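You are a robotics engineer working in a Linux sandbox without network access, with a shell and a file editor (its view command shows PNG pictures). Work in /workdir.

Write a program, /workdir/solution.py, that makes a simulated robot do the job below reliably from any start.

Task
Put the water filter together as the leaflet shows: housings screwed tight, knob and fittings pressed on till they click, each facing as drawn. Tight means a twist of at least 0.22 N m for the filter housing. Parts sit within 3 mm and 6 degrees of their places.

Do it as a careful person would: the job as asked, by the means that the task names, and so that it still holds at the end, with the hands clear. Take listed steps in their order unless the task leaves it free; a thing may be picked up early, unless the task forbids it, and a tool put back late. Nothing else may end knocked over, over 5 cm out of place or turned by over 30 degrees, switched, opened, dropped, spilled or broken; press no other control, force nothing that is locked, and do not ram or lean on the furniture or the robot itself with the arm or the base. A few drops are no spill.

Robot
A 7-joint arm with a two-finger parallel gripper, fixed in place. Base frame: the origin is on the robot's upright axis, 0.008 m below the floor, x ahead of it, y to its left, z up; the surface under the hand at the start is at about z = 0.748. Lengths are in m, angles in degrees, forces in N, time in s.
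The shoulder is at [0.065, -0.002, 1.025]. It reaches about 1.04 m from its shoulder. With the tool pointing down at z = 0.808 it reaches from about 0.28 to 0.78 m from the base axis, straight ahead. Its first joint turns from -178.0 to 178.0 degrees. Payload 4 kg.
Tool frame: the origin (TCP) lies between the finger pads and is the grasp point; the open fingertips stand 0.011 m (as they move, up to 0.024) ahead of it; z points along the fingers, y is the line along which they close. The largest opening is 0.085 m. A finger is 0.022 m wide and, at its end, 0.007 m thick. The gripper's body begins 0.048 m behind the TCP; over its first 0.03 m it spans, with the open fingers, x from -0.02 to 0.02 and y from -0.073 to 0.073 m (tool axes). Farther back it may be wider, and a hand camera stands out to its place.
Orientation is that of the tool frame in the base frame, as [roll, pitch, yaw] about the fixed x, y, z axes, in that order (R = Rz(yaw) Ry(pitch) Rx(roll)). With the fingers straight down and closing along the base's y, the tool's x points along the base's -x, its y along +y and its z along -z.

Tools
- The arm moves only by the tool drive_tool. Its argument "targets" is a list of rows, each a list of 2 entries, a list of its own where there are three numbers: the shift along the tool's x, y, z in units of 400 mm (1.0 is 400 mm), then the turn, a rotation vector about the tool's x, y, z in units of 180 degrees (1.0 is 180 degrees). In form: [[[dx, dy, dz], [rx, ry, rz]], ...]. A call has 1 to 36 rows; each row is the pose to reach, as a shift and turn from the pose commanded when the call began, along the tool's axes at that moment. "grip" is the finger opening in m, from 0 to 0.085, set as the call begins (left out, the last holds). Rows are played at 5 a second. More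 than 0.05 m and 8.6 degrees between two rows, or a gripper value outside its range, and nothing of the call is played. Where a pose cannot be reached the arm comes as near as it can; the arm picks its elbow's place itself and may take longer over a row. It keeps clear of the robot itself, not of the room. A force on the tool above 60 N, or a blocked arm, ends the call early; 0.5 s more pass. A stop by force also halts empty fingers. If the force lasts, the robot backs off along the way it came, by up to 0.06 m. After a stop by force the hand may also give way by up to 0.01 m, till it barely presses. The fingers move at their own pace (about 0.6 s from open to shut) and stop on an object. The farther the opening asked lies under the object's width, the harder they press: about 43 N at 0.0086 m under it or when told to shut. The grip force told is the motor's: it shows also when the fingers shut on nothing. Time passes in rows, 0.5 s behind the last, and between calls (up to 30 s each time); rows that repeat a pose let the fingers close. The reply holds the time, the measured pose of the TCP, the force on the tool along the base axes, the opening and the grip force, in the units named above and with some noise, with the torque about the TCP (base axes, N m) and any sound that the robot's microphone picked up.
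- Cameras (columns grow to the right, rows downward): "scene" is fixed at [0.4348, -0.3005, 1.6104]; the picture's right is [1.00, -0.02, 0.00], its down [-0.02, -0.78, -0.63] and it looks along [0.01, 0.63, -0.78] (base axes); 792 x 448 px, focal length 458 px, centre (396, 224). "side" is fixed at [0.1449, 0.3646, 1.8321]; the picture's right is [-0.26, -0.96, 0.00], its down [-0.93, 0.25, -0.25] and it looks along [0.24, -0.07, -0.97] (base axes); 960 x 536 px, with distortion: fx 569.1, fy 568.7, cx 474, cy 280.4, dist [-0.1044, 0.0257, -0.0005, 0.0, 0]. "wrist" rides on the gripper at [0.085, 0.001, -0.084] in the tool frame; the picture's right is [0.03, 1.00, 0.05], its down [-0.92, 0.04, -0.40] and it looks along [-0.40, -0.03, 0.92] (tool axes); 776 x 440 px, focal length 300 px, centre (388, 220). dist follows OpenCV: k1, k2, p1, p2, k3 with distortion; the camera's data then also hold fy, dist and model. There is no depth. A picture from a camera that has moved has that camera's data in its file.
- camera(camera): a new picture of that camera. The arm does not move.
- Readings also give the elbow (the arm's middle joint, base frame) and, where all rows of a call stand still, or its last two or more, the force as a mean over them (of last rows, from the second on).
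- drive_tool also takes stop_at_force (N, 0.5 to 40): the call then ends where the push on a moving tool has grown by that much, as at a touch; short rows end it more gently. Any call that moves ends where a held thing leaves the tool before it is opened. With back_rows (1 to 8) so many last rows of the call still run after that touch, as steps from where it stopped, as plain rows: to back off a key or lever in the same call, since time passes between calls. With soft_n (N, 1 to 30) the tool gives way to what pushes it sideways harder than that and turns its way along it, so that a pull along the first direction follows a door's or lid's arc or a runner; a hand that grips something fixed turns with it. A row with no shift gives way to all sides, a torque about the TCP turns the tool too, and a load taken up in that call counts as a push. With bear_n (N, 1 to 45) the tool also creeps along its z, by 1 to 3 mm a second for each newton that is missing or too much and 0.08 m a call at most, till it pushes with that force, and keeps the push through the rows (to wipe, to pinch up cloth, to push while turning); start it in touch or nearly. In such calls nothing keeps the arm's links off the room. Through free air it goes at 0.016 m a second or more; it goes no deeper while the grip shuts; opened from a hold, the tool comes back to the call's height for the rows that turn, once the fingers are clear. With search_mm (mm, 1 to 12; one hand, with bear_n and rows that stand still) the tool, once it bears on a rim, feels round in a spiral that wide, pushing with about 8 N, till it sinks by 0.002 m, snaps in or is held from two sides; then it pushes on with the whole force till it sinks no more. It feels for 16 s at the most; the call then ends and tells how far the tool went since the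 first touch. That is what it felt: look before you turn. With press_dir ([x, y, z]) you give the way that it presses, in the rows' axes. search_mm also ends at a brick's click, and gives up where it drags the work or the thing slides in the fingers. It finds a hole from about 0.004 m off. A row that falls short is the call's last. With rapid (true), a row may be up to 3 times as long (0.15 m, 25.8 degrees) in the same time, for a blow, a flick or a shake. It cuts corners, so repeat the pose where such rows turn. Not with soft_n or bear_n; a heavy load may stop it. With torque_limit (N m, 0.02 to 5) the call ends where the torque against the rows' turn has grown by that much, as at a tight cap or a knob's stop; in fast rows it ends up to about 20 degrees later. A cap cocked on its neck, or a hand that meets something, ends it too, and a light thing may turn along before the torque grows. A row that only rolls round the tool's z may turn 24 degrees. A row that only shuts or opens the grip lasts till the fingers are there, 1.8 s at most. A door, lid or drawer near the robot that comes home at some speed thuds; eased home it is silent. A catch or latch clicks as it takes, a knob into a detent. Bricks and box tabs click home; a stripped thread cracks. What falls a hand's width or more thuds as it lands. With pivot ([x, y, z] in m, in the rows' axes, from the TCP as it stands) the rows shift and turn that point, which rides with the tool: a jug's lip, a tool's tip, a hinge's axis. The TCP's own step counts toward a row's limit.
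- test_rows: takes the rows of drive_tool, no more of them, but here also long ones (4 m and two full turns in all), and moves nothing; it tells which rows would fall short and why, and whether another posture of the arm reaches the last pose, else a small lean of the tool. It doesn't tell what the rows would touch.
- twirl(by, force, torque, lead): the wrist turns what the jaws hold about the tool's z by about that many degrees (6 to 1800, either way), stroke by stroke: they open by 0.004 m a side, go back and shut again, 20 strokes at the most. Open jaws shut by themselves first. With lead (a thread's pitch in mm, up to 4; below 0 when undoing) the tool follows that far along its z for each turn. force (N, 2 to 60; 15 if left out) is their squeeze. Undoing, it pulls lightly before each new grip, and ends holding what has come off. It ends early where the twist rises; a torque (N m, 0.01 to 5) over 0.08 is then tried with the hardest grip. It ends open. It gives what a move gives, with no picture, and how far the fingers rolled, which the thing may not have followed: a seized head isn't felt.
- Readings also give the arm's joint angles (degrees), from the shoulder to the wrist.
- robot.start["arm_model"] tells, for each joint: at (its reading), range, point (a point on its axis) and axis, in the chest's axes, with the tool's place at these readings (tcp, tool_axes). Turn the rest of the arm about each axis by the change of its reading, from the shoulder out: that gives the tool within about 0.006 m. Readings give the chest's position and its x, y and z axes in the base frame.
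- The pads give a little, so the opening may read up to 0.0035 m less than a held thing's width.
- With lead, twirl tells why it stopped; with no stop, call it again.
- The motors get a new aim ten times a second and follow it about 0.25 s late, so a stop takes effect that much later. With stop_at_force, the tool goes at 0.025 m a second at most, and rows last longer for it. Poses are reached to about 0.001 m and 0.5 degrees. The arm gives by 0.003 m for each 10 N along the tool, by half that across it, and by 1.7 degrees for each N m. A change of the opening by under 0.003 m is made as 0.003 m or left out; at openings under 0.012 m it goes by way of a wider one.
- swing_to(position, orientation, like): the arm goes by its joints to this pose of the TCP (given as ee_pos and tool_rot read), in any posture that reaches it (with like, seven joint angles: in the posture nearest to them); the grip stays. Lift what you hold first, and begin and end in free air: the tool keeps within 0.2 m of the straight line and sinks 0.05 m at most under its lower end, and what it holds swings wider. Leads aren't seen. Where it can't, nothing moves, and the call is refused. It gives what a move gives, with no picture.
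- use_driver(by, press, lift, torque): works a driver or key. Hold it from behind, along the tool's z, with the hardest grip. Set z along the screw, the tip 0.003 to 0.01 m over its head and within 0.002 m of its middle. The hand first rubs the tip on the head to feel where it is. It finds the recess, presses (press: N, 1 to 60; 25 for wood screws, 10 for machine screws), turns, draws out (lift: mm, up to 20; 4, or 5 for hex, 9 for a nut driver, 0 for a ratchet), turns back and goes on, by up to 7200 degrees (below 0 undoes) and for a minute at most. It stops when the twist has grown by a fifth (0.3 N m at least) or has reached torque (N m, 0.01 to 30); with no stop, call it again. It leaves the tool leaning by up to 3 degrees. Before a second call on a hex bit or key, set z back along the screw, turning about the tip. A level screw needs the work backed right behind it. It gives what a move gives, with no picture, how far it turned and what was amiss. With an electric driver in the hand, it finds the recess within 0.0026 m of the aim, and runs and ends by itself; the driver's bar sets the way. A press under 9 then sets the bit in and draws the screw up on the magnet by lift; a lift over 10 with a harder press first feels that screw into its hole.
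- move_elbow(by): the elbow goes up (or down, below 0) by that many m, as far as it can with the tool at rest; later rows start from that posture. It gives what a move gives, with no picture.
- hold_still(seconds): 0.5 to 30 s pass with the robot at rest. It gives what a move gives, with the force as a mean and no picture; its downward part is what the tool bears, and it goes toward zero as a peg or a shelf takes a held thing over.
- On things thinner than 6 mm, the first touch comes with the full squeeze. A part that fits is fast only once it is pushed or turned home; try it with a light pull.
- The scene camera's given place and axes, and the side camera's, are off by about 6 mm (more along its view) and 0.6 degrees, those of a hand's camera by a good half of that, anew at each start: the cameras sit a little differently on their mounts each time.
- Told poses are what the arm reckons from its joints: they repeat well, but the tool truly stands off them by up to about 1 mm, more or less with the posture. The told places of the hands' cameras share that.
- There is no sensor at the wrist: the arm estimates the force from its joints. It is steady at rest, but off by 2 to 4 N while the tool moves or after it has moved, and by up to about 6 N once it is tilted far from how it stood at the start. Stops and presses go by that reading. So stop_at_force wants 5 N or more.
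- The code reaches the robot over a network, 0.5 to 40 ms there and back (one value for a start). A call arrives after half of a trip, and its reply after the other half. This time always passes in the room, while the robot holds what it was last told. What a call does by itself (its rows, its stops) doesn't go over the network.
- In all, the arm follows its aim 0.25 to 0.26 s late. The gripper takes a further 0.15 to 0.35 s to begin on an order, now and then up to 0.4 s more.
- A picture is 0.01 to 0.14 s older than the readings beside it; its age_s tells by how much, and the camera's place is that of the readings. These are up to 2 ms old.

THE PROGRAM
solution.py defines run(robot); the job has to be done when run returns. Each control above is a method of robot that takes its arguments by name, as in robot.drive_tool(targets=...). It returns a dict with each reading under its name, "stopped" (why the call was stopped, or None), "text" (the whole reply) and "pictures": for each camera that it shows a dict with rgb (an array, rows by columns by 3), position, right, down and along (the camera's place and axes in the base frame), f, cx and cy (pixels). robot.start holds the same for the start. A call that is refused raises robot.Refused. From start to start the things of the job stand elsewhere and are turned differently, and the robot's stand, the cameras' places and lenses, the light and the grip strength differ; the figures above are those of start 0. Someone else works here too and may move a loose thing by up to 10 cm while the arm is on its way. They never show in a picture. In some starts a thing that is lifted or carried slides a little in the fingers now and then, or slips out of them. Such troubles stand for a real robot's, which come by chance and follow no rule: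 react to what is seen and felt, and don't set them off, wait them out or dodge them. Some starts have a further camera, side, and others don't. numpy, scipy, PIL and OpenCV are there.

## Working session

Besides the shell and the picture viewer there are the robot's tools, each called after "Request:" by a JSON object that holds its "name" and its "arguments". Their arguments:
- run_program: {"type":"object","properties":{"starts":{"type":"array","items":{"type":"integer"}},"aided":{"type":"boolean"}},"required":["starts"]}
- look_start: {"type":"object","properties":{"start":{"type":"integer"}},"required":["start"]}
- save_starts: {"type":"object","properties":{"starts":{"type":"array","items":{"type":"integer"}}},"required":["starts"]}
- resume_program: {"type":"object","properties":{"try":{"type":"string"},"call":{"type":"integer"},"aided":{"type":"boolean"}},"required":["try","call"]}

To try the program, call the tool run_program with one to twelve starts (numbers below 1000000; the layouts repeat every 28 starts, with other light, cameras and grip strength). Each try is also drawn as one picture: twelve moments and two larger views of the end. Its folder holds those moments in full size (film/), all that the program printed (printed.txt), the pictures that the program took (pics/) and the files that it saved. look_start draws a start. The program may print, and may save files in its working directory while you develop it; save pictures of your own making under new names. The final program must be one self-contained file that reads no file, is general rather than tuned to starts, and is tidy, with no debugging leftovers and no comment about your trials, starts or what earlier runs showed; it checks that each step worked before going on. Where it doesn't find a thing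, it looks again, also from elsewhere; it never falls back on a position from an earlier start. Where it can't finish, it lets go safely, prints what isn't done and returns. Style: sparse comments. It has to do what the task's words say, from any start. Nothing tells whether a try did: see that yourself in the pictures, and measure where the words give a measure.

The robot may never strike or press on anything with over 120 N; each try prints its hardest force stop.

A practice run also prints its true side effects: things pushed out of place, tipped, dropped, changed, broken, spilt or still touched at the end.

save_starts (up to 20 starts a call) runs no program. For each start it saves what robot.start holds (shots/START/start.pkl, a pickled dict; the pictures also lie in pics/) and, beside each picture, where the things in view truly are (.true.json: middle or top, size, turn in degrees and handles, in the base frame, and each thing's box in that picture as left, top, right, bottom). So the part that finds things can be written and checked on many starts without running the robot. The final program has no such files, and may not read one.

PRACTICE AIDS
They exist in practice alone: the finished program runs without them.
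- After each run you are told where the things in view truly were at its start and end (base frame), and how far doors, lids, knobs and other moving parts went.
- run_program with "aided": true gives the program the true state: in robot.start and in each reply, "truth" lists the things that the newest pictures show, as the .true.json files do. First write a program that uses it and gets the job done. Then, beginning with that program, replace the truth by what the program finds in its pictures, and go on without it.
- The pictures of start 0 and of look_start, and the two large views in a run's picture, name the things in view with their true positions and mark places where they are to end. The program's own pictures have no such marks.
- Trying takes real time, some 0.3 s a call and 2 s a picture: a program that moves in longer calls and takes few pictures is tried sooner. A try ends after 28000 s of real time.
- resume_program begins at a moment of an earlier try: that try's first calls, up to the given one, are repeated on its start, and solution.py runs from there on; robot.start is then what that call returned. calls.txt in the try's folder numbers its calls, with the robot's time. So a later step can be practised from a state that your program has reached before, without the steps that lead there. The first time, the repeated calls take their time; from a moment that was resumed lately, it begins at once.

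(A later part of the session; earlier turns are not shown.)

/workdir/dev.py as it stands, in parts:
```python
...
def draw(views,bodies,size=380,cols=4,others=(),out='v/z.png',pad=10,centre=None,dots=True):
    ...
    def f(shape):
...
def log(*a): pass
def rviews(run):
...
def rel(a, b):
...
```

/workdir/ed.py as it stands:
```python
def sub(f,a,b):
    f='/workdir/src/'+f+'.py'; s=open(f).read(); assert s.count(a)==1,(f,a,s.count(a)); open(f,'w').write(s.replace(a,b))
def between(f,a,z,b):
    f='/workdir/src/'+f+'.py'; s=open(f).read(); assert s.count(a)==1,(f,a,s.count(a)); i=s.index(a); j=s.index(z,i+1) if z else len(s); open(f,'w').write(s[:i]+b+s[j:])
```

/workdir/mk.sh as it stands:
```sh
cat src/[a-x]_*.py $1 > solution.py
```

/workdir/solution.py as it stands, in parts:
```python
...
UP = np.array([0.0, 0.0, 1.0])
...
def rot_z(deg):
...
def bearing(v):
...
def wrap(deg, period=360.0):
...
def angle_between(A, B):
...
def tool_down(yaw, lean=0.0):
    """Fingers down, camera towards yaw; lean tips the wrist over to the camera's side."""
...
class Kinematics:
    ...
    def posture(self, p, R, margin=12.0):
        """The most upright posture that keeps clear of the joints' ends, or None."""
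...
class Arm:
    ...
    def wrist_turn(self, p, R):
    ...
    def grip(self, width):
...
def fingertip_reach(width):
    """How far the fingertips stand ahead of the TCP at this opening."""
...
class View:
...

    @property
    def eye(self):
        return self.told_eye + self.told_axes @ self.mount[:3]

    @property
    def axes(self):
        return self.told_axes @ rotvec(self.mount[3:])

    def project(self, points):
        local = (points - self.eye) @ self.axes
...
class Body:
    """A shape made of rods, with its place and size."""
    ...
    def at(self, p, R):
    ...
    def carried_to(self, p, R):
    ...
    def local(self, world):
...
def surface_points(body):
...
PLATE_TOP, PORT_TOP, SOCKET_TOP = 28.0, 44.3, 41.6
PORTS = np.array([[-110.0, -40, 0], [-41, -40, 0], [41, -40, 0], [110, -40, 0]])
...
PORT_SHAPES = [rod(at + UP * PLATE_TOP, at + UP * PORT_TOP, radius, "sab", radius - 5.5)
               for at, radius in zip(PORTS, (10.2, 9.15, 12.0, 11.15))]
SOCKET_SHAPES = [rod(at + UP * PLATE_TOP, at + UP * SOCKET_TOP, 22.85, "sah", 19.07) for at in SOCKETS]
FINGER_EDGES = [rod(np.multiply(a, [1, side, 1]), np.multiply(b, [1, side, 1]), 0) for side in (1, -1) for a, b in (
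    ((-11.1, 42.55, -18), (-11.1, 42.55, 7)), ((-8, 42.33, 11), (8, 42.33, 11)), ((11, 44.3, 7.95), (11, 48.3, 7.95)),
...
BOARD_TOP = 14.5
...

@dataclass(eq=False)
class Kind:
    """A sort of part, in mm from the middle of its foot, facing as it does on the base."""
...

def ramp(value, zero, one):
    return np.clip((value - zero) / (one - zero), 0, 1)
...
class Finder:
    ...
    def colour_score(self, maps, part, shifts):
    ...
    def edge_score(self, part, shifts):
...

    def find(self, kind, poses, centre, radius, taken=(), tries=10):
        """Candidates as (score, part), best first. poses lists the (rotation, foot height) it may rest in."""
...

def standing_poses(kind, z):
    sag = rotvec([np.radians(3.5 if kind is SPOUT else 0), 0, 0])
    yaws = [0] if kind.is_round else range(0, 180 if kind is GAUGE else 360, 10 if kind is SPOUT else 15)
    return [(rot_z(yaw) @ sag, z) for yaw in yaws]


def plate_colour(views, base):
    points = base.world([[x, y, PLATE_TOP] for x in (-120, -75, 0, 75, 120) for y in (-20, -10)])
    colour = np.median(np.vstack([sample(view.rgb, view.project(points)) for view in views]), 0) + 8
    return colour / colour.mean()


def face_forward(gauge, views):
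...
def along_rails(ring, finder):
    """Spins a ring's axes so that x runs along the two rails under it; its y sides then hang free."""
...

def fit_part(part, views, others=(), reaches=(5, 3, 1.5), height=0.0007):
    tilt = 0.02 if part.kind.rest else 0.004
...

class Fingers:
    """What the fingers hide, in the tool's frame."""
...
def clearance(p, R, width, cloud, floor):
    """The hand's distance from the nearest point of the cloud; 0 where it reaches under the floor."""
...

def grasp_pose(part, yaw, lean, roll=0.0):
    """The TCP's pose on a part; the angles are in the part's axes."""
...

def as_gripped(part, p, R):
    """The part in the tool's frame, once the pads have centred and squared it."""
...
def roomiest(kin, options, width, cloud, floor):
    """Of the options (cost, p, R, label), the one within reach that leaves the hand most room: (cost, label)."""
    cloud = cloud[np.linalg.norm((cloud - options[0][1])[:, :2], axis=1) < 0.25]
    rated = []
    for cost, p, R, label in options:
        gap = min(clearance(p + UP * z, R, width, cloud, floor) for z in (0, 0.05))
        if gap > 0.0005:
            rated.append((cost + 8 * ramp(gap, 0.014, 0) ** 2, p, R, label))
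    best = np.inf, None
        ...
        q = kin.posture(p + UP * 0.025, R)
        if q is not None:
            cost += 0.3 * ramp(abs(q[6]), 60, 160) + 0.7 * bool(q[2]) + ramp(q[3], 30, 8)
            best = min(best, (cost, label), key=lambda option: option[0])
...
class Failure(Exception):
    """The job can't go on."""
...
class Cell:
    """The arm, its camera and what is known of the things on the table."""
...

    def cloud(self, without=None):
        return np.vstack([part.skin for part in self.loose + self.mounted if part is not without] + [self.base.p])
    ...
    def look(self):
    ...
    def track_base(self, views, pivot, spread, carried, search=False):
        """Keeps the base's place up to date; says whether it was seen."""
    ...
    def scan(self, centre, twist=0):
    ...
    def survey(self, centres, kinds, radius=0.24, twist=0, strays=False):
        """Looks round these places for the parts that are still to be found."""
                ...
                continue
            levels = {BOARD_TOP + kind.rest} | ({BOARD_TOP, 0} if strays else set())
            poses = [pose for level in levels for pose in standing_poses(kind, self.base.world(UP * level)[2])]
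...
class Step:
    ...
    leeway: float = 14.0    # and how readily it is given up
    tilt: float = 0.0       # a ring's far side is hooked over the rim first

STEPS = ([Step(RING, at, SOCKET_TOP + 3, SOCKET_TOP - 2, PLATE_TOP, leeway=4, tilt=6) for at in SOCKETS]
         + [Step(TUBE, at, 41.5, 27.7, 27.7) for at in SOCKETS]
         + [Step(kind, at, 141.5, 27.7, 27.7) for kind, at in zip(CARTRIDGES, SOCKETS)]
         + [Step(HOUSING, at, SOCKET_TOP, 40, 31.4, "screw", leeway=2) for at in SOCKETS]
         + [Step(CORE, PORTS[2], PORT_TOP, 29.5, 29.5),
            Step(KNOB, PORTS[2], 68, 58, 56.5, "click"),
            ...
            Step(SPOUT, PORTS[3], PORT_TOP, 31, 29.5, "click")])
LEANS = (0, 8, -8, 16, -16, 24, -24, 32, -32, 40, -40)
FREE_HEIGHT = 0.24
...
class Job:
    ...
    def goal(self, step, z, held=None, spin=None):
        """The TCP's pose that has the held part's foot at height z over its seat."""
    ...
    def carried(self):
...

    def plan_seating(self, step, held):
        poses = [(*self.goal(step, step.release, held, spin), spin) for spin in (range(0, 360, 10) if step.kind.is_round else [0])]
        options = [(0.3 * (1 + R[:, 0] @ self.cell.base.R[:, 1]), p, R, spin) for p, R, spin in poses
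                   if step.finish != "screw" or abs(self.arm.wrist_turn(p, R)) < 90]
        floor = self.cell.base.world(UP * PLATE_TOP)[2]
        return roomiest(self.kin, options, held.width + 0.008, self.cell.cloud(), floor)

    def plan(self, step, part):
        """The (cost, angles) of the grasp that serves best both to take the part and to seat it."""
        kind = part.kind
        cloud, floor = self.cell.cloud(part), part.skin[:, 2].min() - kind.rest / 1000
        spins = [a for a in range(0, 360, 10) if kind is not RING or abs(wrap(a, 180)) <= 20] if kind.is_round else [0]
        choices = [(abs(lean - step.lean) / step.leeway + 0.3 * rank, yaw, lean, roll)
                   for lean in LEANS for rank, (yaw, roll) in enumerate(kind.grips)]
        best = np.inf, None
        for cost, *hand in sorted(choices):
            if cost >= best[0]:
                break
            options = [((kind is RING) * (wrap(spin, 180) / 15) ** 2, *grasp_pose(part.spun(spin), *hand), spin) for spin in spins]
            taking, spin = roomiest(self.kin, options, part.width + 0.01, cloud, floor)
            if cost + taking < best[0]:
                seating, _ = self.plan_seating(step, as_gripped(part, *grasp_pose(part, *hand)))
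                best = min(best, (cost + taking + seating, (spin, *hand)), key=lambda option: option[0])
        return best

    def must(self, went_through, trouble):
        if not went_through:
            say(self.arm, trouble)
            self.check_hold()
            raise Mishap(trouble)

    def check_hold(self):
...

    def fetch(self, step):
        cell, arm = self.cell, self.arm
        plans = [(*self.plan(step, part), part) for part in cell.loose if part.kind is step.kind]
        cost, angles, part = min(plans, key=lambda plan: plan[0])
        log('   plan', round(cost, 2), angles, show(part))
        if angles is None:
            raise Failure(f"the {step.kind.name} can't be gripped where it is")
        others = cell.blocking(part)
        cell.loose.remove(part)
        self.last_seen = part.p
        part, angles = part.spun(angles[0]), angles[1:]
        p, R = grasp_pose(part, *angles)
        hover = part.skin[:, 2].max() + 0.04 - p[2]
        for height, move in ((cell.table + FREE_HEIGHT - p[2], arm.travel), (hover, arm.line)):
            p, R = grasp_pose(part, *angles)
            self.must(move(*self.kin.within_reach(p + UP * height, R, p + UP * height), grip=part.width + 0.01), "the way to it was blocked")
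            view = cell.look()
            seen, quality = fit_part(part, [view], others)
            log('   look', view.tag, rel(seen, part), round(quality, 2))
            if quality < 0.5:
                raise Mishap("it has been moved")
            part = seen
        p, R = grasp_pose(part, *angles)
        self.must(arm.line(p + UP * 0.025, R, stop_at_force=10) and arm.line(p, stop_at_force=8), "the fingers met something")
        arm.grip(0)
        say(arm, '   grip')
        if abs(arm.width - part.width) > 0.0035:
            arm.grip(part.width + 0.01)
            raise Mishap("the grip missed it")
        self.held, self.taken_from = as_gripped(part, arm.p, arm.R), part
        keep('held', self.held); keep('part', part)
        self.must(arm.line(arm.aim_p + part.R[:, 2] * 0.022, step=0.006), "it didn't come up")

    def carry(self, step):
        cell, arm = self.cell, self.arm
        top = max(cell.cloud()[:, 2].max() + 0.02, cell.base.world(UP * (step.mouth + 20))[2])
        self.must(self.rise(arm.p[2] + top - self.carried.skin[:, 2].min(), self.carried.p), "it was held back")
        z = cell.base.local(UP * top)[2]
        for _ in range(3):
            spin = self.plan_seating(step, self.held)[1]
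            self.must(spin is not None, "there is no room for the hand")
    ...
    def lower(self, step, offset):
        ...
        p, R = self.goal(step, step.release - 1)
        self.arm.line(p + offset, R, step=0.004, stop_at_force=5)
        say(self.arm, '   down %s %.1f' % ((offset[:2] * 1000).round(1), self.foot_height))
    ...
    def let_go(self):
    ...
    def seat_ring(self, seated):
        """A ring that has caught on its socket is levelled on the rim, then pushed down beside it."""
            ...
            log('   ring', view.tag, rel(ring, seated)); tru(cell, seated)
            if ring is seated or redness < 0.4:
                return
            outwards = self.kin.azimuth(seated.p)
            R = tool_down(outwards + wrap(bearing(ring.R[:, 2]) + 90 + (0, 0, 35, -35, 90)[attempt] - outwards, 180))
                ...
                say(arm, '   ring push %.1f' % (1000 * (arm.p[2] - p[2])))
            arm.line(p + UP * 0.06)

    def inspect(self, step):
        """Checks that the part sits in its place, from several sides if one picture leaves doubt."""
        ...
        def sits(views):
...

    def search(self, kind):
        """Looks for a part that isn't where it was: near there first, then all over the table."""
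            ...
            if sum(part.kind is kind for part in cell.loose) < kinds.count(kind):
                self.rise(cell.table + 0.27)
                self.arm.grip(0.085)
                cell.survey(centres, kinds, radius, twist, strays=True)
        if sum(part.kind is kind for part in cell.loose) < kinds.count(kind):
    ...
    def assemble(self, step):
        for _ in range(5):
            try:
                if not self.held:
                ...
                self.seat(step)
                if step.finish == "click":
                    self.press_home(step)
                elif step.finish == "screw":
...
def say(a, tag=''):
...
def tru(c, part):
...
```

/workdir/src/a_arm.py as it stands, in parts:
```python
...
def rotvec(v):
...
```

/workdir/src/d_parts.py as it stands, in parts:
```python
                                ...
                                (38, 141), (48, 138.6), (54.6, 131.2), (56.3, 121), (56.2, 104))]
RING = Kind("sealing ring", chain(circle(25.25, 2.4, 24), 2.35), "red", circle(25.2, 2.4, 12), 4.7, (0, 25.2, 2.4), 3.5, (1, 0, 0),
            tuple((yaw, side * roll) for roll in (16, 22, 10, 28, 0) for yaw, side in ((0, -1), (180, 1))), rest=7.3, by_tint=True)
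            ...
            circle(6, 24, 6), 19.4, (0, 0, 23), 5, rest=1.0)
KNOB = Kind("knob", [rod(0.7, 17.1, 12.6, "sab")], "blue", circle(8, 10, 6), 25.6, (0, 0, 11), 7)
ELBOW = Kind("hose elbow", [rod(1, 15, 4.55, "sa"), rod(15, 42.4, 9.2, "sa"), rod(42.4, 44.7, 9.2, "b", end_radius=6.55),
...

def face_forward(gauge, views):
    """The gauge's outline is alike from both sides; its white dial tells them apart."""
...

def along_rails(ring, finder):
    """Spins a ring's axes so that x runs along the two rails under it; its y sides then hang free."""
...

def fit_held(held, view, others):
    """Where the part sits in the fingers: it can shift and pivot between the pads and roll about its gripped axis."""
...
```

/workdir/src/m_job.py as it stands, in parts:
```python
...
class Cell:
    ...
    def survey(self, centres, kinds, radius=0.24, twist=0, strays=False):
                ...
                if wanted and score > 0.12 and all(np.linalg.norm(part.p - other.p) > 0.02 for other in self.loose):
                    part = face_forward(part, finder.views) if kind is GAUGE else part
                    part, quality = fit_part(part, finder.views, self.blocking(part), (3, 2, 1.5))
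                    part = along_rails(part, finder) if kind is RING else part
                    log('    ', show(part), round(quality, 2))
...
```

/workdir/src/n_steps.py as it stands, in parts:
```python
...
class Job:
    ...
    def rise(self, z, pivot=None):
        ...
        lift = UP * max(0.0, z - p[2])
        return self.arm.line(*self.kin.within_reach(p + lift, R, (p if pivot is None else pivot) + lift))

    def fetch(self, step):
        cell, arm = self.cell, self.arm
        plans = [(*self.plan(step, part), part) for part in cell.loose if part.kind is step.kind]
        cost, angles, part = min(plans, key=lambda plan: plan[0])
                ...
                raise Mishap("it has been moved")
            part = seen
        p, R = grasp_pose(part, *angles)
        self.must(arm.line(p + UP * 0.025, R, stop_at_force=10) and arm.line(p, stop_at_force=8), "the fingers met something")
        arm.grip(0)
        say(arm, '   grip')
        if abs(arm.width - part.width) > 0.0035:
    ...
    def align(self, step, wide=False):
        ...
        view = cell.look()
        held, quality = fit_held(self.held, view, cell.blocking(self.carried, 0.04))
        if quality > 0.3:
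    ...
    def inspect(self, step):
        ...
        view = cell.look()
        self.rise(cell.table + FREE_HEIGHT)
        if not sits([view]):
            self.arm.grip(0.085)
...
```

View /workdir/v/z.png

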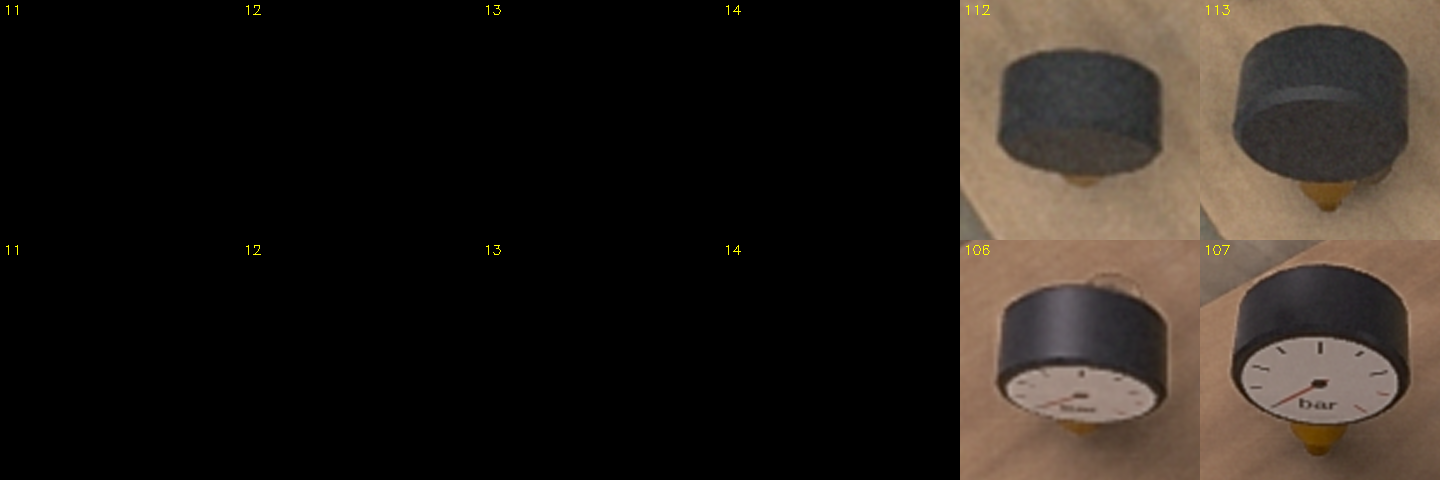

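```bash
cd /workdir && python -c "
import json
t=json.load(open('shots/0/pics/000_scene.true.json')); t=t if isinstance(t,list) else t['things']
print({x['name']:x['size'] for x in t})"; cat > e1.py <<'E'
from ed import *
sub('d_parts','[rod(0.7, 17.1, 12.6, "sab")]','[rod(0, 16, 12.83, "sa"), rod(16, 18.5, 12.83, "b", end_radius=11.15)]')
sub('d_parts','chain(circle(25.25, 2.4, 24), 2.35)','chain(circle(25.25, 2.4, 24), 2.25)')
between('d_parts','def face_forward','def along_rails','''def dial_in_front(gauge, views):
    """The gauge's outline is alike from both sides; only the dial is brighter than its case."""
    votes = 0.0
    for view in views:
        facing = unit(gauge.grip_point - view.eye) @ gauge.R[:, 1]
        face = view.project(gauge.world([(x, -9.5 * np.sign(facing), 46.5 + z) for x in (-8, 0, 8) for z in (-4, 5)]))
        case = view.project(gauge.world([(19.4 * np.sin(a), 0, 46.5 + 19.4 * np.cos(a)) for a in np.linspace(-0.9, 0.9, 9)]))
        ratio = (np.median(sample(view.rgb, face)) + 8) / (np.percentile(sample(view.rgb, case), 35) + 8)
        votes += facing ** 3 * sample(view.clear, face).min() * np.log(ratio / 1.5)
        log('     dial', round(facing, 2), round(ratio, 2))
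    return votes > 0


''')
sub('m_job','''                    part = face_forward(part, finder.views) if kind is GAUGE else part
''','')
sub('m_job','''                    part = along_rails''','''                    part = part.spun(180) if kind is GAUGE and not dial_in_front(part, finder.views) else part
                    part = along_rails''')
between('d_parts','def fit_held',None,'''def best_motion(part, points, merit, freedoms):
    """Moves the part about its grip point to where its points have most merit. A freedom is a (shift, turn) limit."""
    pivot, freedoms = part.grip_point, np.array(freedoms, float)

    def motion(x):
        twist = np.atleast_2d(x.T) @ freedoms
        return Rotation.from_rotvec(twist[:, 3:]).as_matrix(), twist[:, :3]

    def misfit(x):
        turn, shift = motion(x)
        moved = (part.world(points) - pivot) @ turn.transpose(0, 2, 1) + (pivot + shift)[:, None]
        return -merit(moved) * (1 - 0.07 * np.abs(x).sum(0))

    best = differential_evolution(misfit, [(-1, 1)] * len(freedoms), popsize=40, maxiter=80, x0=np.zeros(len(freedoms)),
                                  seed=0, vectorized=True, updating="deferred", polish=False)
    (turn,), (shift,) = motion(best.x)
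    return part.turned(turn, pivot, shift)


def fit_ring(ring, finder, freedoms, hiding=()):
    """Lays a ring along the middle of the red band, then onto the band's edges."""
    bands = []
    for number, view in enumerate(finder.views):
        red, size = finder.colour_map(number, RING.colour), 0.002 * view.focal[0] / np.linalg.norm(view.eye - ring.p)
        bands.append(cv2.GaussianBlur(red, (0, 0), 0.8 * size) - 0.8 * cv2.GaussianBlur(red, (0, 0), 4 * size))

    def merit(points):
        return sum(sample(band, view.project(points)).mean(1) for view, band in zip(finder.views, bands))

    rough = best_motion(ring, circle(25.2, 2.4, 48), merit, freedoms)
    return fit_edges(lambda x: rough.turned(rotvec(rough.R[:, :2] @ x[3:]), rough.p, x[:3]), [0.001] * 3 + [0.03] * 2,
                     finder.views, (2.5, 2, 1.5), hiding)


def fit_held(held, view, others, white):
    """Where the part sits in the fingers: it can shift and pivot between the pads and roll about its gripped axis."""
    picture = in_hand([view])
    hiding = [Fingers(view.hand[2])] + [other.seen_from(*view.hand[:2]) for other in others]
    axis = held.R @ held.kind.grip_axis
    freedoms = [(0.008, 0, 0, 0, 0, 0), (0, 0, 0.012, 0, 0, 0), (0, 0, 0, 0, 0.3, 0)]
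    if held.kind is RING:
        fit = fit_ring(held, Finder([picture], white, held.scale), freedoms + [(0, 0.003, 0, 0, 0, 0), (0, 0, 0, *axis * 0.7)], hiding)
        log('     held', rel(fit[0], held), round(fit[1], 2))
        return fit
    roll = 1e-6 if held.kind.is_round else 0.45
    field = cv2.GaussianBlur(edge_field(picture), (0, 0), 1.5)
    points, tangents = held.outline(picture, hiding)
    nx, ny = project_edges(picture, held, points, tangents)[1].T

    def merit(moved):
        return (sample(field, picture.project(moved)) * np.c_[nx * nx - ny * ny, 2 * nx * ny]).sum(2).mean(1)

    def polish(start):
        def build(x):
            return start.turned(rotvec(x[3:6] + axis * x[6]), start.grip_point, x[:3])
        return fit_edges(build, [1e-3, 2e-4, 3e-4, 0.004, 0.015, 0.004, roll / 6], [picture], (3, 2, 1.5), hiding)

    near, far = polish(held), polish(best_motion(held, points, merit, freedoms + [(0, 0, 0, *axis * roll)]))
    log('     held', rel(near[0], held), round(near[1], 2), rel(far[0], held), round(far[1], 2))
    return far if far[1] > max(near[1] + 0.13, 0.45) else near
''')
sub('n_steps','cell.blocking(self.carried, 0.04))','cell.blocking(self.carried, 0.04), cell.white)')
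sub('n_steps','''            part = seen
''','''            part = seen
        if part.kind is GAUGE and not dial_in_front(part, [view]):
            cell.loose.append(part.spun(180))
            raise Mishap("it faces the other way")
''')
sub('n_steps','''        plans = [(*self.plan(step, part), part)''','''        self.rise(cell.table + FREE_HEIGHT)
        plans = [(*self.plan(step, part), part)''')
sub('n_steps','''        return self.arm.line(*self.kin.within_reach(p + lift''','''        return lift[2] < 0.002 or self.arm.line(*self.kin.within_reach(p + lift''')
E
python e1.py; cat > t20.py <<'E'
from t19 import *
import dev
for run in RUN:
    V,B,m=RUN[run]; st=pickle.load(open(f'runs/{run}/state36.pkl','rb')) if glob.glob(f'runs/{run}/state36.pkl') else pickle.load(open(sorted(glob.glob(f'runs/{run}/state??.pkl'))[0],'rb'))
    g=[Part(GAUGE,p,R,B.scale) for n,p,R in st['loose'] if n[0]=='p'][0]
    dev.log=lambda *a: print(*a[1:],end=' | '); print(dial_in_front(g,V[7:11])); dev.log=lambda *a:0
    for s in sec(run,'sealing'):
        h=got(run,'held',tags(s,'look')[-1]); f=h; o=[]
        for k in tags(s,'base')[:2]:
            f0=f; f,q=fit_held(f,V[k],[],st['white']); o+=[rel(f,f0),round(q,2)]
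        print(k,*s[1][2:6],*o,(f.grip_point*1000).round(1)); vs.append(hand(V[k])); bs.append([f])
draw(vs,bs,300,cols=6)
E
python t20.py
```

```text
{'filter base': [0.27, 0.134, 0.045], 'sealing ring': [0.054, 0.054, 0.005], 'core tube': [0.015, 0.015, 0.114], 'white sediment cartridge': [0.035, 0.035, 0.103], 'black carbon cartridge': [0.035, 0.035, 0.103], 'orange ceramic cartridge': [0.035, 0.035, 0.103], 'valve core': [0.02, 0.02, 0.039], 'filter housing': [0.055, 0.055, 0.117], 'hose elbow': [0.044, 0.019, 0.045], 'pressure gauge': [0.039, 0.019, 0.066]}
0.45 2.91 | 0.19 2.86 | -0.07 1.42 | 0.24 3.04 | True
18 (180, 0, 0, 0) 0.7,-1.4,-0.3/-1.4,1.0,-0.0 0.77 -0.3,-0.0,0.3/-0.1,0.2,-0.0 0.72 [-0.3 -1.5 21.9]
25 (0, 0, 0, 0) 1.3,-1.4,-0.2/-0.4,0.7,0.0 0.79 -0.3,-0.0,-0.1/0.4,0.4,-0.0 0.7 [ 0.8 -1.4 21.2]
32 (10, 0, -24, 0) -9.1,0.0,-2.3/2.6,-0.7,1.1 0.65 -0.3,0.3,0.5/0.0,-1.5,-0.1 0.76 [-9.9  0.5 22.3]
-0.61 0.58 | -0.31 0.86 | 0.13 3.91 | 0.16 3.76 | True
18 (0, 0, 0, -10) -0.7,-0.3,0.3/-5.3,-0.5,-0.1 0.75 -0.6,0.4,0.7/-1.1,-1.3,-0.1 0.66 [-1.2 -0.5 23.8]
31 (0, 0, 0, -10) 0.6,-0.2,-1.2/-6.8,-0.1,0.0 0.61 -1.0,0.2,0.1/-1.3,-2.4,-0.1 0.61 [-0.6 -0.7 22.5]
44 (20, 0, -16, -16) -3.8,1.9,-7.5/-16.4,-0.8,-4.6 0.43 -0.1,0.1,0.6/0.3,-0.6,0.1 0.48 [-6.1  0.4 22.7]
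-0.35 1.74 | -0.28 1.89 | -0.16 1.89 | 0.13 1.51 | False
18 (340, 0, 0, -16) 0.4,-0.5,-2.6/-4.8,1.1,0.3 0.76 -1.0,0.2,1.2/-0.9,-1.0,-0.2 0.68 [-0.7 -1.1 21.5]
31 (0, 0, 0, 0) -0.4,-1.1,-0.4/-2.7,-1.2,0.0 0.66 -0.5,-0.0,0.6/-0.2,-0.2,0.0 0.7 [-0.4 -1.2 23. ]
38 (20, 0, -8, -16) -6.5,1.3,-3.2/-9.2,-8.5,-1.6 0.82 -0.4,0.3,1.4/0.5,-0.1,0.2 0.64 [-8.   0.5 25.2]
0.39 2.14 | -0.08 1.7 | -0.34 1.0 | 0.03 1.78 | True
18 (0, 0, 0, -10) -0.6,-0.4,-2.7/-8.3,0.2,0.1 0.79 0.3,-0.0,-0.6/-0.4,1.1,0.0 0.76 [ 0.1 -1.2 20.8]
25 (340, 0, 0, -16) -0.7,0.9,-7.7/-16.8,1.2,0.1 0.84 0.5,-0.3,-0.4/-0.0,1.1,-0.0 0.73 [-0.  -1.2 19.5]
34 (20, 0, -24, -16) -6.7,1.7,-8.3/-8.1,-3.9,-3.9 0.48 -0.7,0.1,0.8/-0.4,-1.4,-0.4 0.63 [-8.5  0.6 20.4]
```

View /workdir/v/z.png

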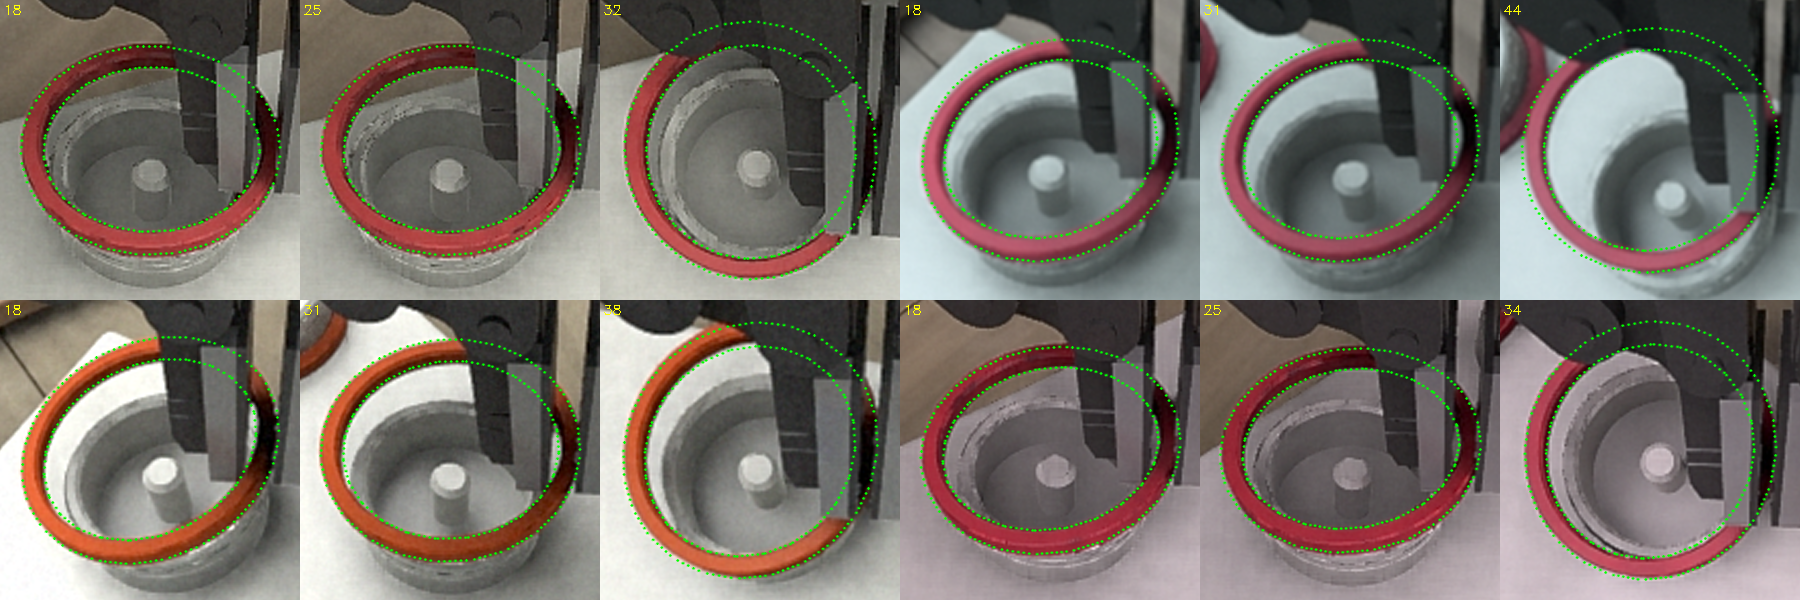

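```bash
cd /workdir && cat > e1.py <<'E'
from ed import *
sub('d_parts','np.log(ratio / 1.5)','np.log(ratio / 1.35)')
between('d_parts','@dataclass(eq=False)\nclass Kind','def ramp','''def hands(yaws, rolls):
    return tuple((yaw, roll) for roll in rolls for yaw in yaws)


@dataclass
class Grip:
    width: float = 0.0
    point: tuple = (0, 0, 0)
    depth: float = 0.0              # from that point to the fingertips
    axis: tuple = (0, 0, 1)         # along which the part touches the pads
    hands: tuple = ((0, 0),)        # the hand's (yaw, roll) on it, the best first


@dataclass(eq=False)
class Kind:
    """A sort of part, in mm from the middle of its foot, facing as it does on the base."""
    name: str
    shape: list
    colour: str
    swatch: list                    # points that show its colour
    grip: Grip
    is_round: bool = True
    rest: float = 0.0               # height of its foot over the board
    falls: tuple = ((90, 0, 0),)    # the turns that lay it on its side
    lying_grip: Grip = None


def cartridge(colour):
    return Kind(f"{colour} cartridge", [rod(0, 102.5, 17.15, "sab", 7.8)], colour,
                circle(13.5, 102, 6) + [UP * z for z in (10, 25, 40, 55, 70)], Grip(34.6, (0, 0, 90), 13))


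NECK = [(0, -y, z) for y, z in ((0, 54), (0, 112), (0.9, 121), (4.5, 129.3), (11.2, 135.8), (19.4, 139.9),
                                (28.5, 141.2), (38, 141), (48, 138.6), (54.6, 131.2), (56.3, 121), (56.2, 104))]
RING_HANDS = tuple((yaw, side * roll) for roll in (10, 0, 16, 22, 28) for yaw, side in ((0, -1), (180, 1)))
RING = Kind("sealing ring", chain(circle(25.25, 2.4, 24), 2.25), "red", circle(25.2, 2.4, 12),
            Grip(4.7, (0, 25.2, 2.4), 3.5, (1, 0, 0), RING_HANDS), rest=7.3, falls=())
TUBE = Kind("core tube", [rod(0, 113, 7.35, "sabh", 4.9)], "grey", [UP * z for z in range(8, 108, 11)],
            Grip(14.6, (0, 0, 100), 16))
CARTRIDGES = [cartridge(colour) for colour in ("white", "black", "orange")]
HOUSING = Kind("filter housing", [rod(0, 14.6, 27.15, "sabh", 23.35)], "blue", circle(25.5, 11, 12),
               Grip(53.5, (0, 0, 103), 13))
HOUSING_BOWL = rod(0, 117, 27.5, "")
CORE = Kind("valve core", [rod(1.2, 14.6, 6.4, "sa"), rod(14.6, 26.4, 9.4, "sb"), rod(26.4, 38.2, 3.7, "sb")], "brass",
            circle(6, 24, 6), Grip(19.4, (0, 0, 23), 5), rest=1.0)
KNOB = Kind("knob", [rod(0, 16, 12.83, "sa"), rod(16, 18.5, 12.83, "b", end_radius=11.15)], "blue", circle(8, 10, 6),
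            Grip(25.6, (0, 0, 11), 7))
ELBOW = Kind("hose elbow",
             [rod(1, 15, 4.55, "sa"), rod(15, 42.4, 9.2, "sa"), rod(42.4, 44.7, 9.2, "b", end_radius=6.55),
              rod((-8, 0, 34.3), (-26.6, 0, 34.3), 5.3), rod((-26.6, 0, 34.3), (-34.4, 0, 34.3), 5.7, "sb", end_radius=4.2)],
             "black", [(0, 0, 22), (4, 0, 36), (0, 4, 36), (0, -4, 36)] + [(-x, 0, 34) for x in (12, 18, 24, 30)],
             Grip(18.5, (0, 0, 34), 13, hands=hands((180, 0), (0, 5, -5, 10, -10))), is_round=False, rest=1.5,
             falls=((90, 0, 0), (-90, 0, 0)), lying_grip=Grip(43.6, (-12.6, 0, 34.3), 16, hands=hands((90, -90), [0])))
GAUGE = Kind("pressure gauge",
             [rod(0, 15, 3.35, "sa"), rod(15, 29, 7.8, "sa"), rod((0, -8, 46.5), (0, 8, 46.5), 19.4, "sab"),
              rod((0, -8, 46.5), (0, -9.5, 46.5), 16.8, "b")],
             "grey", [(x, y, z) for x, z in ((-14, 47), (14, 47), (0, 61), (0, 36)) for y in (-4, 4)],
             Grip(39.0, (0, 0, 46.5), 11, (0, 1, 0), hands([-90], (0, 6, -6, 12, -12))), is_round=False, rest=1.0,
             falls=((90, 0, 0), (-90, 0, 0)), lying_grip=Grip(39.0, (0, 0, 46.5), 14, (0, 1, 0), hands((-90, 90), [0])))
SPOUT = Kind("spout",
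             [rod(0, 14.5, 5.2, ""), rod(14.5, 50.3, 9.6, "sab"), rod(50.3, 54, 9.6, "", end_radius=5)] + chain(NECK, 3.8),
             "chrome", [UP * z for z in (16, 52, 70, 90)] + NECK[1::2],
             Grip(8.2, (0, 0, 122), 14, hands=hands((90, -90), (0, 3, -3))), is_round=False, rest=2.0,
             falls=((0, 93, 0), (0, -93, 0)), lying_grip=Grip(19.2, (0, 0, 38), 14, hands=hands((0, 180), [0])))
RAILS = Kind("rails", [rod((-18, y, 0), (18, y, 0), 0) for y in (-13.5, -9.5, 9.5, 13.5)], "", [(0, 0, 0)], Grip())
BASE = Kind("filter base", PORT_SHAPES + [(*socket[:5], "sh") for socket in SOCKET_SHAPES], "blue",
            [at + point for at in PORTS for point in circle(7, 37, 4)], Grip())
SEARCH_ORDER = [HOUSING, RING, *CARTRIDGES[::-1], KNOB, CORE, TUBE, SPOUT, ELBOW, GAUGE]


class Part(Body):
    def __init__(self, kind, p, R, scale):
        super().__init__(kind.shape, p, R, scale)
        self.kind, self.by_tint = kind, kind is RING
        self.lying = R[2, 2] < 0.5
        self.grip = (self.lying and kind.lying_grip) or kind.grip
        self.width = self.grip.width * scale / 1000
        self.radius = self.width / 2 + self.grip.point[1] * scale / 1000

    @property
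    def grip_point(self):
        return self.world(self.grip.point)

    @property
    def hull(self):
        return Body([HOUSING_BOWL], self.p, self.R, self.scale) if self.kind is HOUSING else self

    @property
    def skin(self):
        return surface_points(self.hull)

    def readings(self):
        """Either end of a fallen tube or cartridge may count as its top."""
        if self.lying and self.kind in (TUBE, *CARTRIDGES):
            return [self, self.turned(rot_z(180), self.skin.mean(0))]
        return [self]


''')
sub('d_parts','held.kind.grip_axis','held.grip.axis')
between('d_parts','def standing_poses','def plate_colour','''def standing_poses(kind, z):
    sag = rotvec([np.radians(3.5 if kind is SPOUT else 0), 0, 0])
    yaws = [0] if kind.is_round else range(0, 180 if kind is GAUGE else 360, 10 if kind is SPOUT else 15)
    return [(rot_z(yaw) @ sag, z) for yaw in yaws]


def lying_poses(kind, floor, scale):
    fallen = [Part(kind, np.zeros(3), rotvec(np.radians(turn)), scale) for turn in kind.falls]
    return [(rot_z(yaw) @ part.R, floor - part.skin[:, 2].min()) for part in fallen for yaw in range(0, 360, 8)]


''')
sub('d_parts','''    def find(self, kind, poses, centre, radius, taken=(), tries=10):''','''    def refine(self, part, others):
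        if part.kind is RING:
            part, _ = fit_ring(part, self, np.diag([0.012, 0.012, 0.015, 0.5, 0.5, 0])[:5], others)
        else:
            part, _ = fit_part(part, self.views, others, (6, 3, 1.5) if part.lying else (3, 2, 1.5))
        maps, still = [self.colour_map(n, part.kind.colour) for n in range(len(self.views))], np.zeros((1, 3))
        return (self.edge_score(part, still) * np.sqrt(self.colour_score(maps, part, still)))[0], part

    def find(self, kind, poses, centre, radius, taken=(), tries=10):''')
between('d_parts','def fit_part','class Fingers','''def fit_part(part, views, others=(), reaches=(5, 3, 1.5)):
    tilt = 0.02 if part.kind.rest or part.lying else 0.004
    spread = [0.003, 0.003, 0.0007, tilt, tilt, 1e-6 if part.kind.is_round else 0.06, 0.06 if part.lying else 1e-6]
    return fit_edges(lambda x: part.at(part.p + x[:3], rotvec(UP * x[6]) @ part.R @ rotvec(x[3:6])),
                     spread, views, reaches, others)


''')
sub('d_parts','''        case = view.project(gauge.world([(19.4 * np.sin(a), 0, 46.5 + 19.4 * np.cos(a)) for a in np.linspace(-0.9, 0.9, 9)]))
''','''        eye = gauge.local(view.eye) - gauge.grip.point
        angles = np.arctan2(eye[0], eye[2]) + np.linspace(-0.9, 0.9, 9)
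        case = view.project(gauge.world([(19.4 * np.sin(a), 0, 46.5 + 19.4 * np.cos(a)) for a in angles]))
''')

between('e_plan','def grasp_pose','def as_gripped','''def grasp_pose(part, yaw, lean, roll, floor):
    """The TCP's pose on a part, with the fingertips kept off the floor; the angles are in the part's axes."""
    R = part.R @ tool_down(yaw, lean) @ rotvec([np.radians(roll), 0, 0])
    reach, depth = fingertip_reach(part.width), part.grip.depth / 1000
    p = part.grip_point - R[:, 2] * (reach - depth + 0.0055 * abs(np.sin(np.radians(lean))))
    lowest = p[2] + R[2, 2] * reach - np.abs(R[2, :2]) @ [0.011, part.width / 2 + 0.0125]
    return p + UP * np.clip(floor + 0.0005 - lowest, 0, 0.7 * depth), R


''')
sub('e_plan','held.kind.grip_axis','held.grip.axis')
sub('e_plan','''    cloud = cloud[np.linalg.norm((cloud - options[0][1])[:, :2], axis=1) < 0.25]
    rated = []
    for cost, p, R, label in options:
        gap = min(clearance(p + UP * z, R, width, cloud, floor) for z in (0, 0.05))
''','''    rated = []
    for cost, p, R, label in options:
        near = cloud[np.linalg.norm((cloud - p + 0.1 * R[:, 2])[:, :2], axis=1) < 0.22]
        gap = min(clearance(p + UP * z, R, width, near, floor) for z in (0, 0.05)) if R[2, 2] < -0.5 else 0.0
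''')
sub('e_plan','''        if q is not None:
            cost +=''','''        if q is not None and kin.posture(p, R) is not None:
            cost +=''')

sub('m_job','''    def cloud(self''','''    @property
    def levels(self):
        """The heights of the table, the boards and the base's plate."""
        return self.table + np.array([0, BOARD_TOP, PLATE_TOP]) * self.base.scale / 1000

    def floor_under(self, part):
        return self.levels[self.levels < part.skin[:, 2].min() + 0.004].max(initial=self.table)

    def cloud(self''')
between('m_job','            levels = {BOARD',None,'''            poses = standing_poses(kind, self.base.world(UP * (BOARD_TOP + kind.rest))[2])
            taken = [(part.p, part.radius + 0.003) for part in self.loose + self.mounted]
            if strays:
                poses += [pose for z in self.levels for pose in standing_poses(kind, z) + lying_poses(kind, z, self.base.scale)]
                taken += [(port, 0.018) for port in self.base.world(PORTS)]
            else:
                taken += [(self.base.world([x, 0, 0]), 0.09) for x in (-85, 0, 85)]
            hits = [(*hit, finder) for finder, centre in finders for hit in finder.find(kind, poses, centre, radius, taken)]
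            hits = [(*finder.refine(part, self.blocking(part)), finder)
                    for _, part, finder in sorted(hits, key=lambda hit: -hit[0])[:wanted + 3]]
            log(' ', kind.name, [round(hit[0], 2) for hit in hits])
            for score, part, finder in sorted(hits, key=lambda hit: -hit[0]):
                apart = all(np.linalg.norm(part.p - other.p) > max(0.02, 0.8 * (part.radius + other.radius)) for other in self.loose)
                if wanted and score > 0.12 and apart:
                    part = part.spun(180) if kind is GAUGE and not dial_in_front(part, finder.views) else part
                    self.loose.append(along_rails(part, finder) if kind is RING else part)
                    log('    ', show(part))
                    wanted -= 1
''')
sub('c_base','FINGER_EDGES =','PLATE_POINTS = [(x, y, PLATE_TOP - 1) for x in range(-135, 136, 10) for y in (-67, -45, -22, 0, 22, 45, 67)]\nFINGER_EDGES =')

between('n_steps','    def plan_seating','    def must','''    def plan_seating(self, step, held):
        """The (cost, spin) to seat a part with. A fallen fitting may first have to be stood up facing elsewhere."""
        base, options = self.cell.base, []
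        for spin in range(0, 360, 10) if step.kind.is_round or held.lying else [0]:
            p, R = self.goal(step, step.release, held, spin)
            cost = 0.3 * (1 + R[:, 0] @ base.R[:, 1]) + 10 * bool(spin and not step.kind.is_round)
            options.append((cost + 2 * (step.finish == "screw" and abs(self.arm.wrist_turn(p, R)) > 90), p, R, spin))
        return roomiest(self.kin, options, held.width + 0.008, self.cell.cloud(), self.cell.levels[2])

    def plan(self, step, part, others):
        """The (cost, angles) of the grasp that serves best both to take the part and to seat it."""
        cell = self.cell
        cloud = np.vstack([others, surface_points(cell.base), cell.base.world(PLATE_POINTS)])
        floor = cell.floor_under(part)
        on_rails = part.kind is RING and floor == cell.levels[1] and part.p[2] > floor + 0.003
        spins = range(0, 360, 10) if part.kind.is_round else [0]
        choices = [(abs(lean - (48 if part.lying else step.lean)) / step.leeway + 0.3 * rank, yaw, lean, roll)
                   for lean in LEANS for rank, (yaw, roll) in enumerate(part.grip.hands)]
        best = np.inf, None
        for cost, *hand in sorted(choices):
            if cost >= best[0]:
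                break
            options = [(on_rails * min((wrap(spin, 180) / 15) ** 2, 8), *grasp_pose(part.spun(spin), *hand, floor), spin)
                       for spin in spins]
            taking, spin = roomiest(self.kin, options, part.width + 0.01, cloud, floor)
            if cost + taking < best[0]:
                held = as_gripped(part.spun(spin), *grasp_pose(part.spun(spin), *hand, floor))
                best = min(best, (cost + taking + self.plan_seating(step, held)[0], (spin, *hand)), key=lambda option: option[0])
        return best

''')
sub('n_steps','LEANS = (0, 8, -8, 16, -16, 24, -24, 32, -32, 40, -40)','LEANS = range(-56, 57, 8)')
between('n_steps','    def fetch','    def carry','''    def fetch(self, step):
        cell, arm = self.cell, self.arm
        self.rise(cell.table + FREE_HEIGHT)
        plans = [(*self.plan(step, part, cell.cloud(found)), part, found)
                 for found in cell.loose if found.kind is step.kind for part in found.readings()]
        cost, angles, part, found = min(plans, key=lambda plan: plan[0])
        log('   plan', round(cost, 2), angles, show(part))
        if angles is None:
            raise Failure(f"the {step.kind.name} can't be gripped where it is")
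        cell.loose.remove(found)
        self.last_seen = part.p
        part, grasp = part.spun(angles[0]), (*angles[1:], cell.floor_under(part))
        for z, move in ((cell.table + FREE_HEIGHT, arm.travel), (part.skin[:, 2].max() + 0.04, arm.line)):
            p, R = grasp_pose(part, *grasp)
            above = np.r_[p[:2] - R[:2, 2] * 0.04 * part.lying, z]
            self.must(move(*self.kin.within_reach(above, R, above), grip=part.width + 0.01), "the way to it was blocked")
            view = cell.look()
            seen, quality = fit_part(part, [view], cell.blocking(part))
            log('   look', view.tag, rel(seen, part), round(quality, 2))
            self.must(quality > 0.45, "it isn't where it was")
            part = seen
        if part.kind is GAUGE and not dial_in_front(part, [view]):
            cell.loose.append(part.spun(180))
            raise Mishap("it faces the other way")
        p, R = grasp_pose(part, *grasp)
        self.must(arm.line(p + UP * 0.025, R, stop_at_force=10), "the fingers met something")
        if not arm.line(p, stop_at_force=8):
            self.must(arm.p[2] < p[2] + 0.0025, "the fingers met something")
            arm.line(arm.p + UP * 0.0005)
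        arm.grip(0)
        say(arm, '   grip')
        if abs(arm.width - part.width) > 0.0035:
            arm.grip(part.width + 0.01)
            raise Mishap("the grip missed it")
        self.held, self.taken_from = as_gripped(part, arm.p, arm.R), part
        keep('held', self.held); keep('part', part)
        way_out = part.R[:, 2] if part.R[2, 2] > 0.99 else UP
        self.must(arm.line(arm.aim_p + way_out * 0.022, step=0.006), "it didn't come up")

''')
sub('n_steps','''        self.arm.line(p + offset, R, step=0.004, stop_at_force=5)''','''        self.arm.line(p + offset, R, step=0.004, stop_at_force=step.touch)''')
sub('n_steps','''    tilt: float = 0.0 ''','''    touch: float = 5.0      # N that count as a stop on the way in
    tilt: float = 0.0 ''')
sub('n_steps','141.5, 27.7, 27.7)','141.5, 27.7, 27.7, touch=11)')
sub('n_steps','''            for _ in range(3):
                self.must(arm.line(*self.goal(step, step.mouth + 7)''','''            for _ in range(3 if self.foot_height > step.mouth - 20 else 0):
                self.must(arm.line(*self.goal(step, step.mouth + 7)''')
sub('n_steps','''            if ring is seated or redness < 0.4:
                return
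''','''            self.must(redness > 0.6, "it missed its socket")
            if ring is seated:
                return
''')
sub('n_steps','''            arm.line(p + UP * 0.06)
''','''            arm.line(p + UP * 0.06)
        raise Mishap("it is caught on its socket")
''')
between('n_steps','    def inspect','    def search','''    def sits(self, step, placed, views):
        cell = self.cell
        cell.track_base(views, step.at, (0.002, 0.002, 1.0), [cell.on_base(placed).hull], len(views) > 1)
        part = cell.on_base(placed)
        seen, quality = fit_edges(lambda x: part.at(part.p + x[:3], rotvec(x[3:]) @ part.R),
                                  [5e-4, 5e-4, 0.003, 0.01, 0.01, 1e-6 if part.kind.is_round else 0.06],
                                  views, others=cell.blocking(part) + [cell.base])
        log('   check', views[0].tag, rel(seen, part), round(quality, 2)); tru(cell, part)
        return quality > 0.42 and np.linalg.norm(seen.p - part.p) < 0.003 and angle_between(seen.R, part.R) < 6

    def inspect(self, step):
        """Checks that the part sits in its place, from several sides if one picture leaves doubt."""
        cell = self.cell
        placed = Part(step.kind, (step.at + UP * step.seat) * cell.base.scale / 1000, np.eye(3), cell.base.scale)
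        self.last_seen = cell.base.world(step.at)
        if step.kind is RING:
            self.seat_ring(cell.on_base(placed))
        elif not self.sits(step, placed, [cell.look()]):
            self.stand_back()
            self.must(self.sits(step, placed, cell.scan(self.last_seen + UP * 0.04).views), "it isn't in its place")
        cell.fitted.append(placed)

    def stand_back(self):
        self.rise(self.cell.table + 0.27)
        self.arm.grip(0.085)

''')
sub('n_steps','''                self.rise(cell.table + 0.27)
                self.arm.grip(0.085)
                cell.survey(centres''','''                self.stand_back()
                cell.survey(centres''')
sub('n_steps','''        self.rise(cell.table + 0.27)
        beside''','''        self.stand_back()
        beside''')
sub('n_steps','''                if step.finish == "click":
''','''                if self.spin and not step.kind.is_round:
                    self.cell.loose.append(Part(step.kind, self.cell.base.world(step.at + UP * step.release),
                                                self.carried.R, self.held.scale))
                    self.let_go()
                    continue
                if step.finish == "click":
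''')
sub('n_steps','''        for _ in range(5):
            try:''','''        for _ in range(6):
            try:''')
sub('m_job','''    @property
    def mounted(self):
        return [part.carried_to(self.base.p, self.base.R) for part in self.fitted]
''','''    def on_base(self, part):
        return part.carried_to(self.base.p, self.base.R)

    @property
    def mounted(self):
        return [self.on_base(part) for part in self.fitted]
''')
E
python e1.py; sh mk.sh; python -m pyflakes solution.py 2>&1 | head; cat > t21.py <<'E'
# offline survey on stored pictures
from dev import *
import dev
def show(p): return '(%.0f,%.0f,%.1f y%d t%.1f)' % (*(p.p * 1000), bearing(p.R[:, 0]), np.degrees(np.arccos(min(1, p.R[2, 2]))))
dev.show=show; dev.log=lambda *a: print(a[1][:6],a[2],end=' ') if a[0]==' ' else 0
np.set_printoptions(legacy='1.25')
for run in sys.argv[1:]:
    V,B,m=rviews(run); st=pickle.load(open(sorted(glob.glob(f'runs/{run}/state??.pkl'))[0],'rb'))
    c=Cell.__new__(Cell); c.base=Body(PORT_SHAPES+SOCKET_SHAPES,*st['base']); c.table=c.base.p[2]; c.white=st['white']; c.loose=[]; c.fitted=[]
    it=iter([V[7:11],V[11:15]]); c.scan=lambda *a: Finder(next(it),c.white,c.base.scale)
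    t=time.time(); c.survey([rot_z(side) @ c.base.p * [1.15, 1.15, 1] + UP * 0.03 for side in (-30, 30)],[s.kind for s in STEPS])
    print('\n',run,round(time.time()-t),[round(1000*min(np.linalg.norm(p.p-q) for n,q,R in st['loose'] if n==p.kind.name),1) for p in c.loose],[show(p) for p in c.loose if p.kind is RING])
E
python t21.py 017_start2 017_start3
```

```text
python3.13: No module named pyflakes
filter [0.34, 0.3, 0.25, 0.03, 0.01] sealin [0.45, 0.43, 0.39, 0.03, 0.01, -0.0] orange [0.35, 0.03, 0.02, 0.03] black  [0.63, 0.17, 0.11, 0.1] white  [0.44, 0.16, 0.09, 0.09] knob [0.53, 0.03, 0.02, 0.03] valve  [0.34] core t [0.47, 0.42, 0.39, 0.25, 0.17, 0.17] spout [0.17, 0.08, 0.06, 0.09] hose e [0.5, 0.12, 0.13, 0.07] pressu [0.47, 0.2, 0.16, 0.18] Traceback (most recent call last):
  File "/workdir/t21.py", line 12, in <module>
    print('\n',run,round(time.time()-t),[round(1000*min(np.linalg.norm(p.p-q) for n,q,R in st['loose'] if n==p.kind.name),1) for p in c.loose],[show(p) for p in c.loose if p.kind is RING])
                                                    ~~~^^^^^^^^^^^^^^^^^^^^^^^^^^^^^^^^^^^^^^^^^^^^^^^^^^^^^^^^^^^^^^^^^^
ValueError: min() iterable argument is empty
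```

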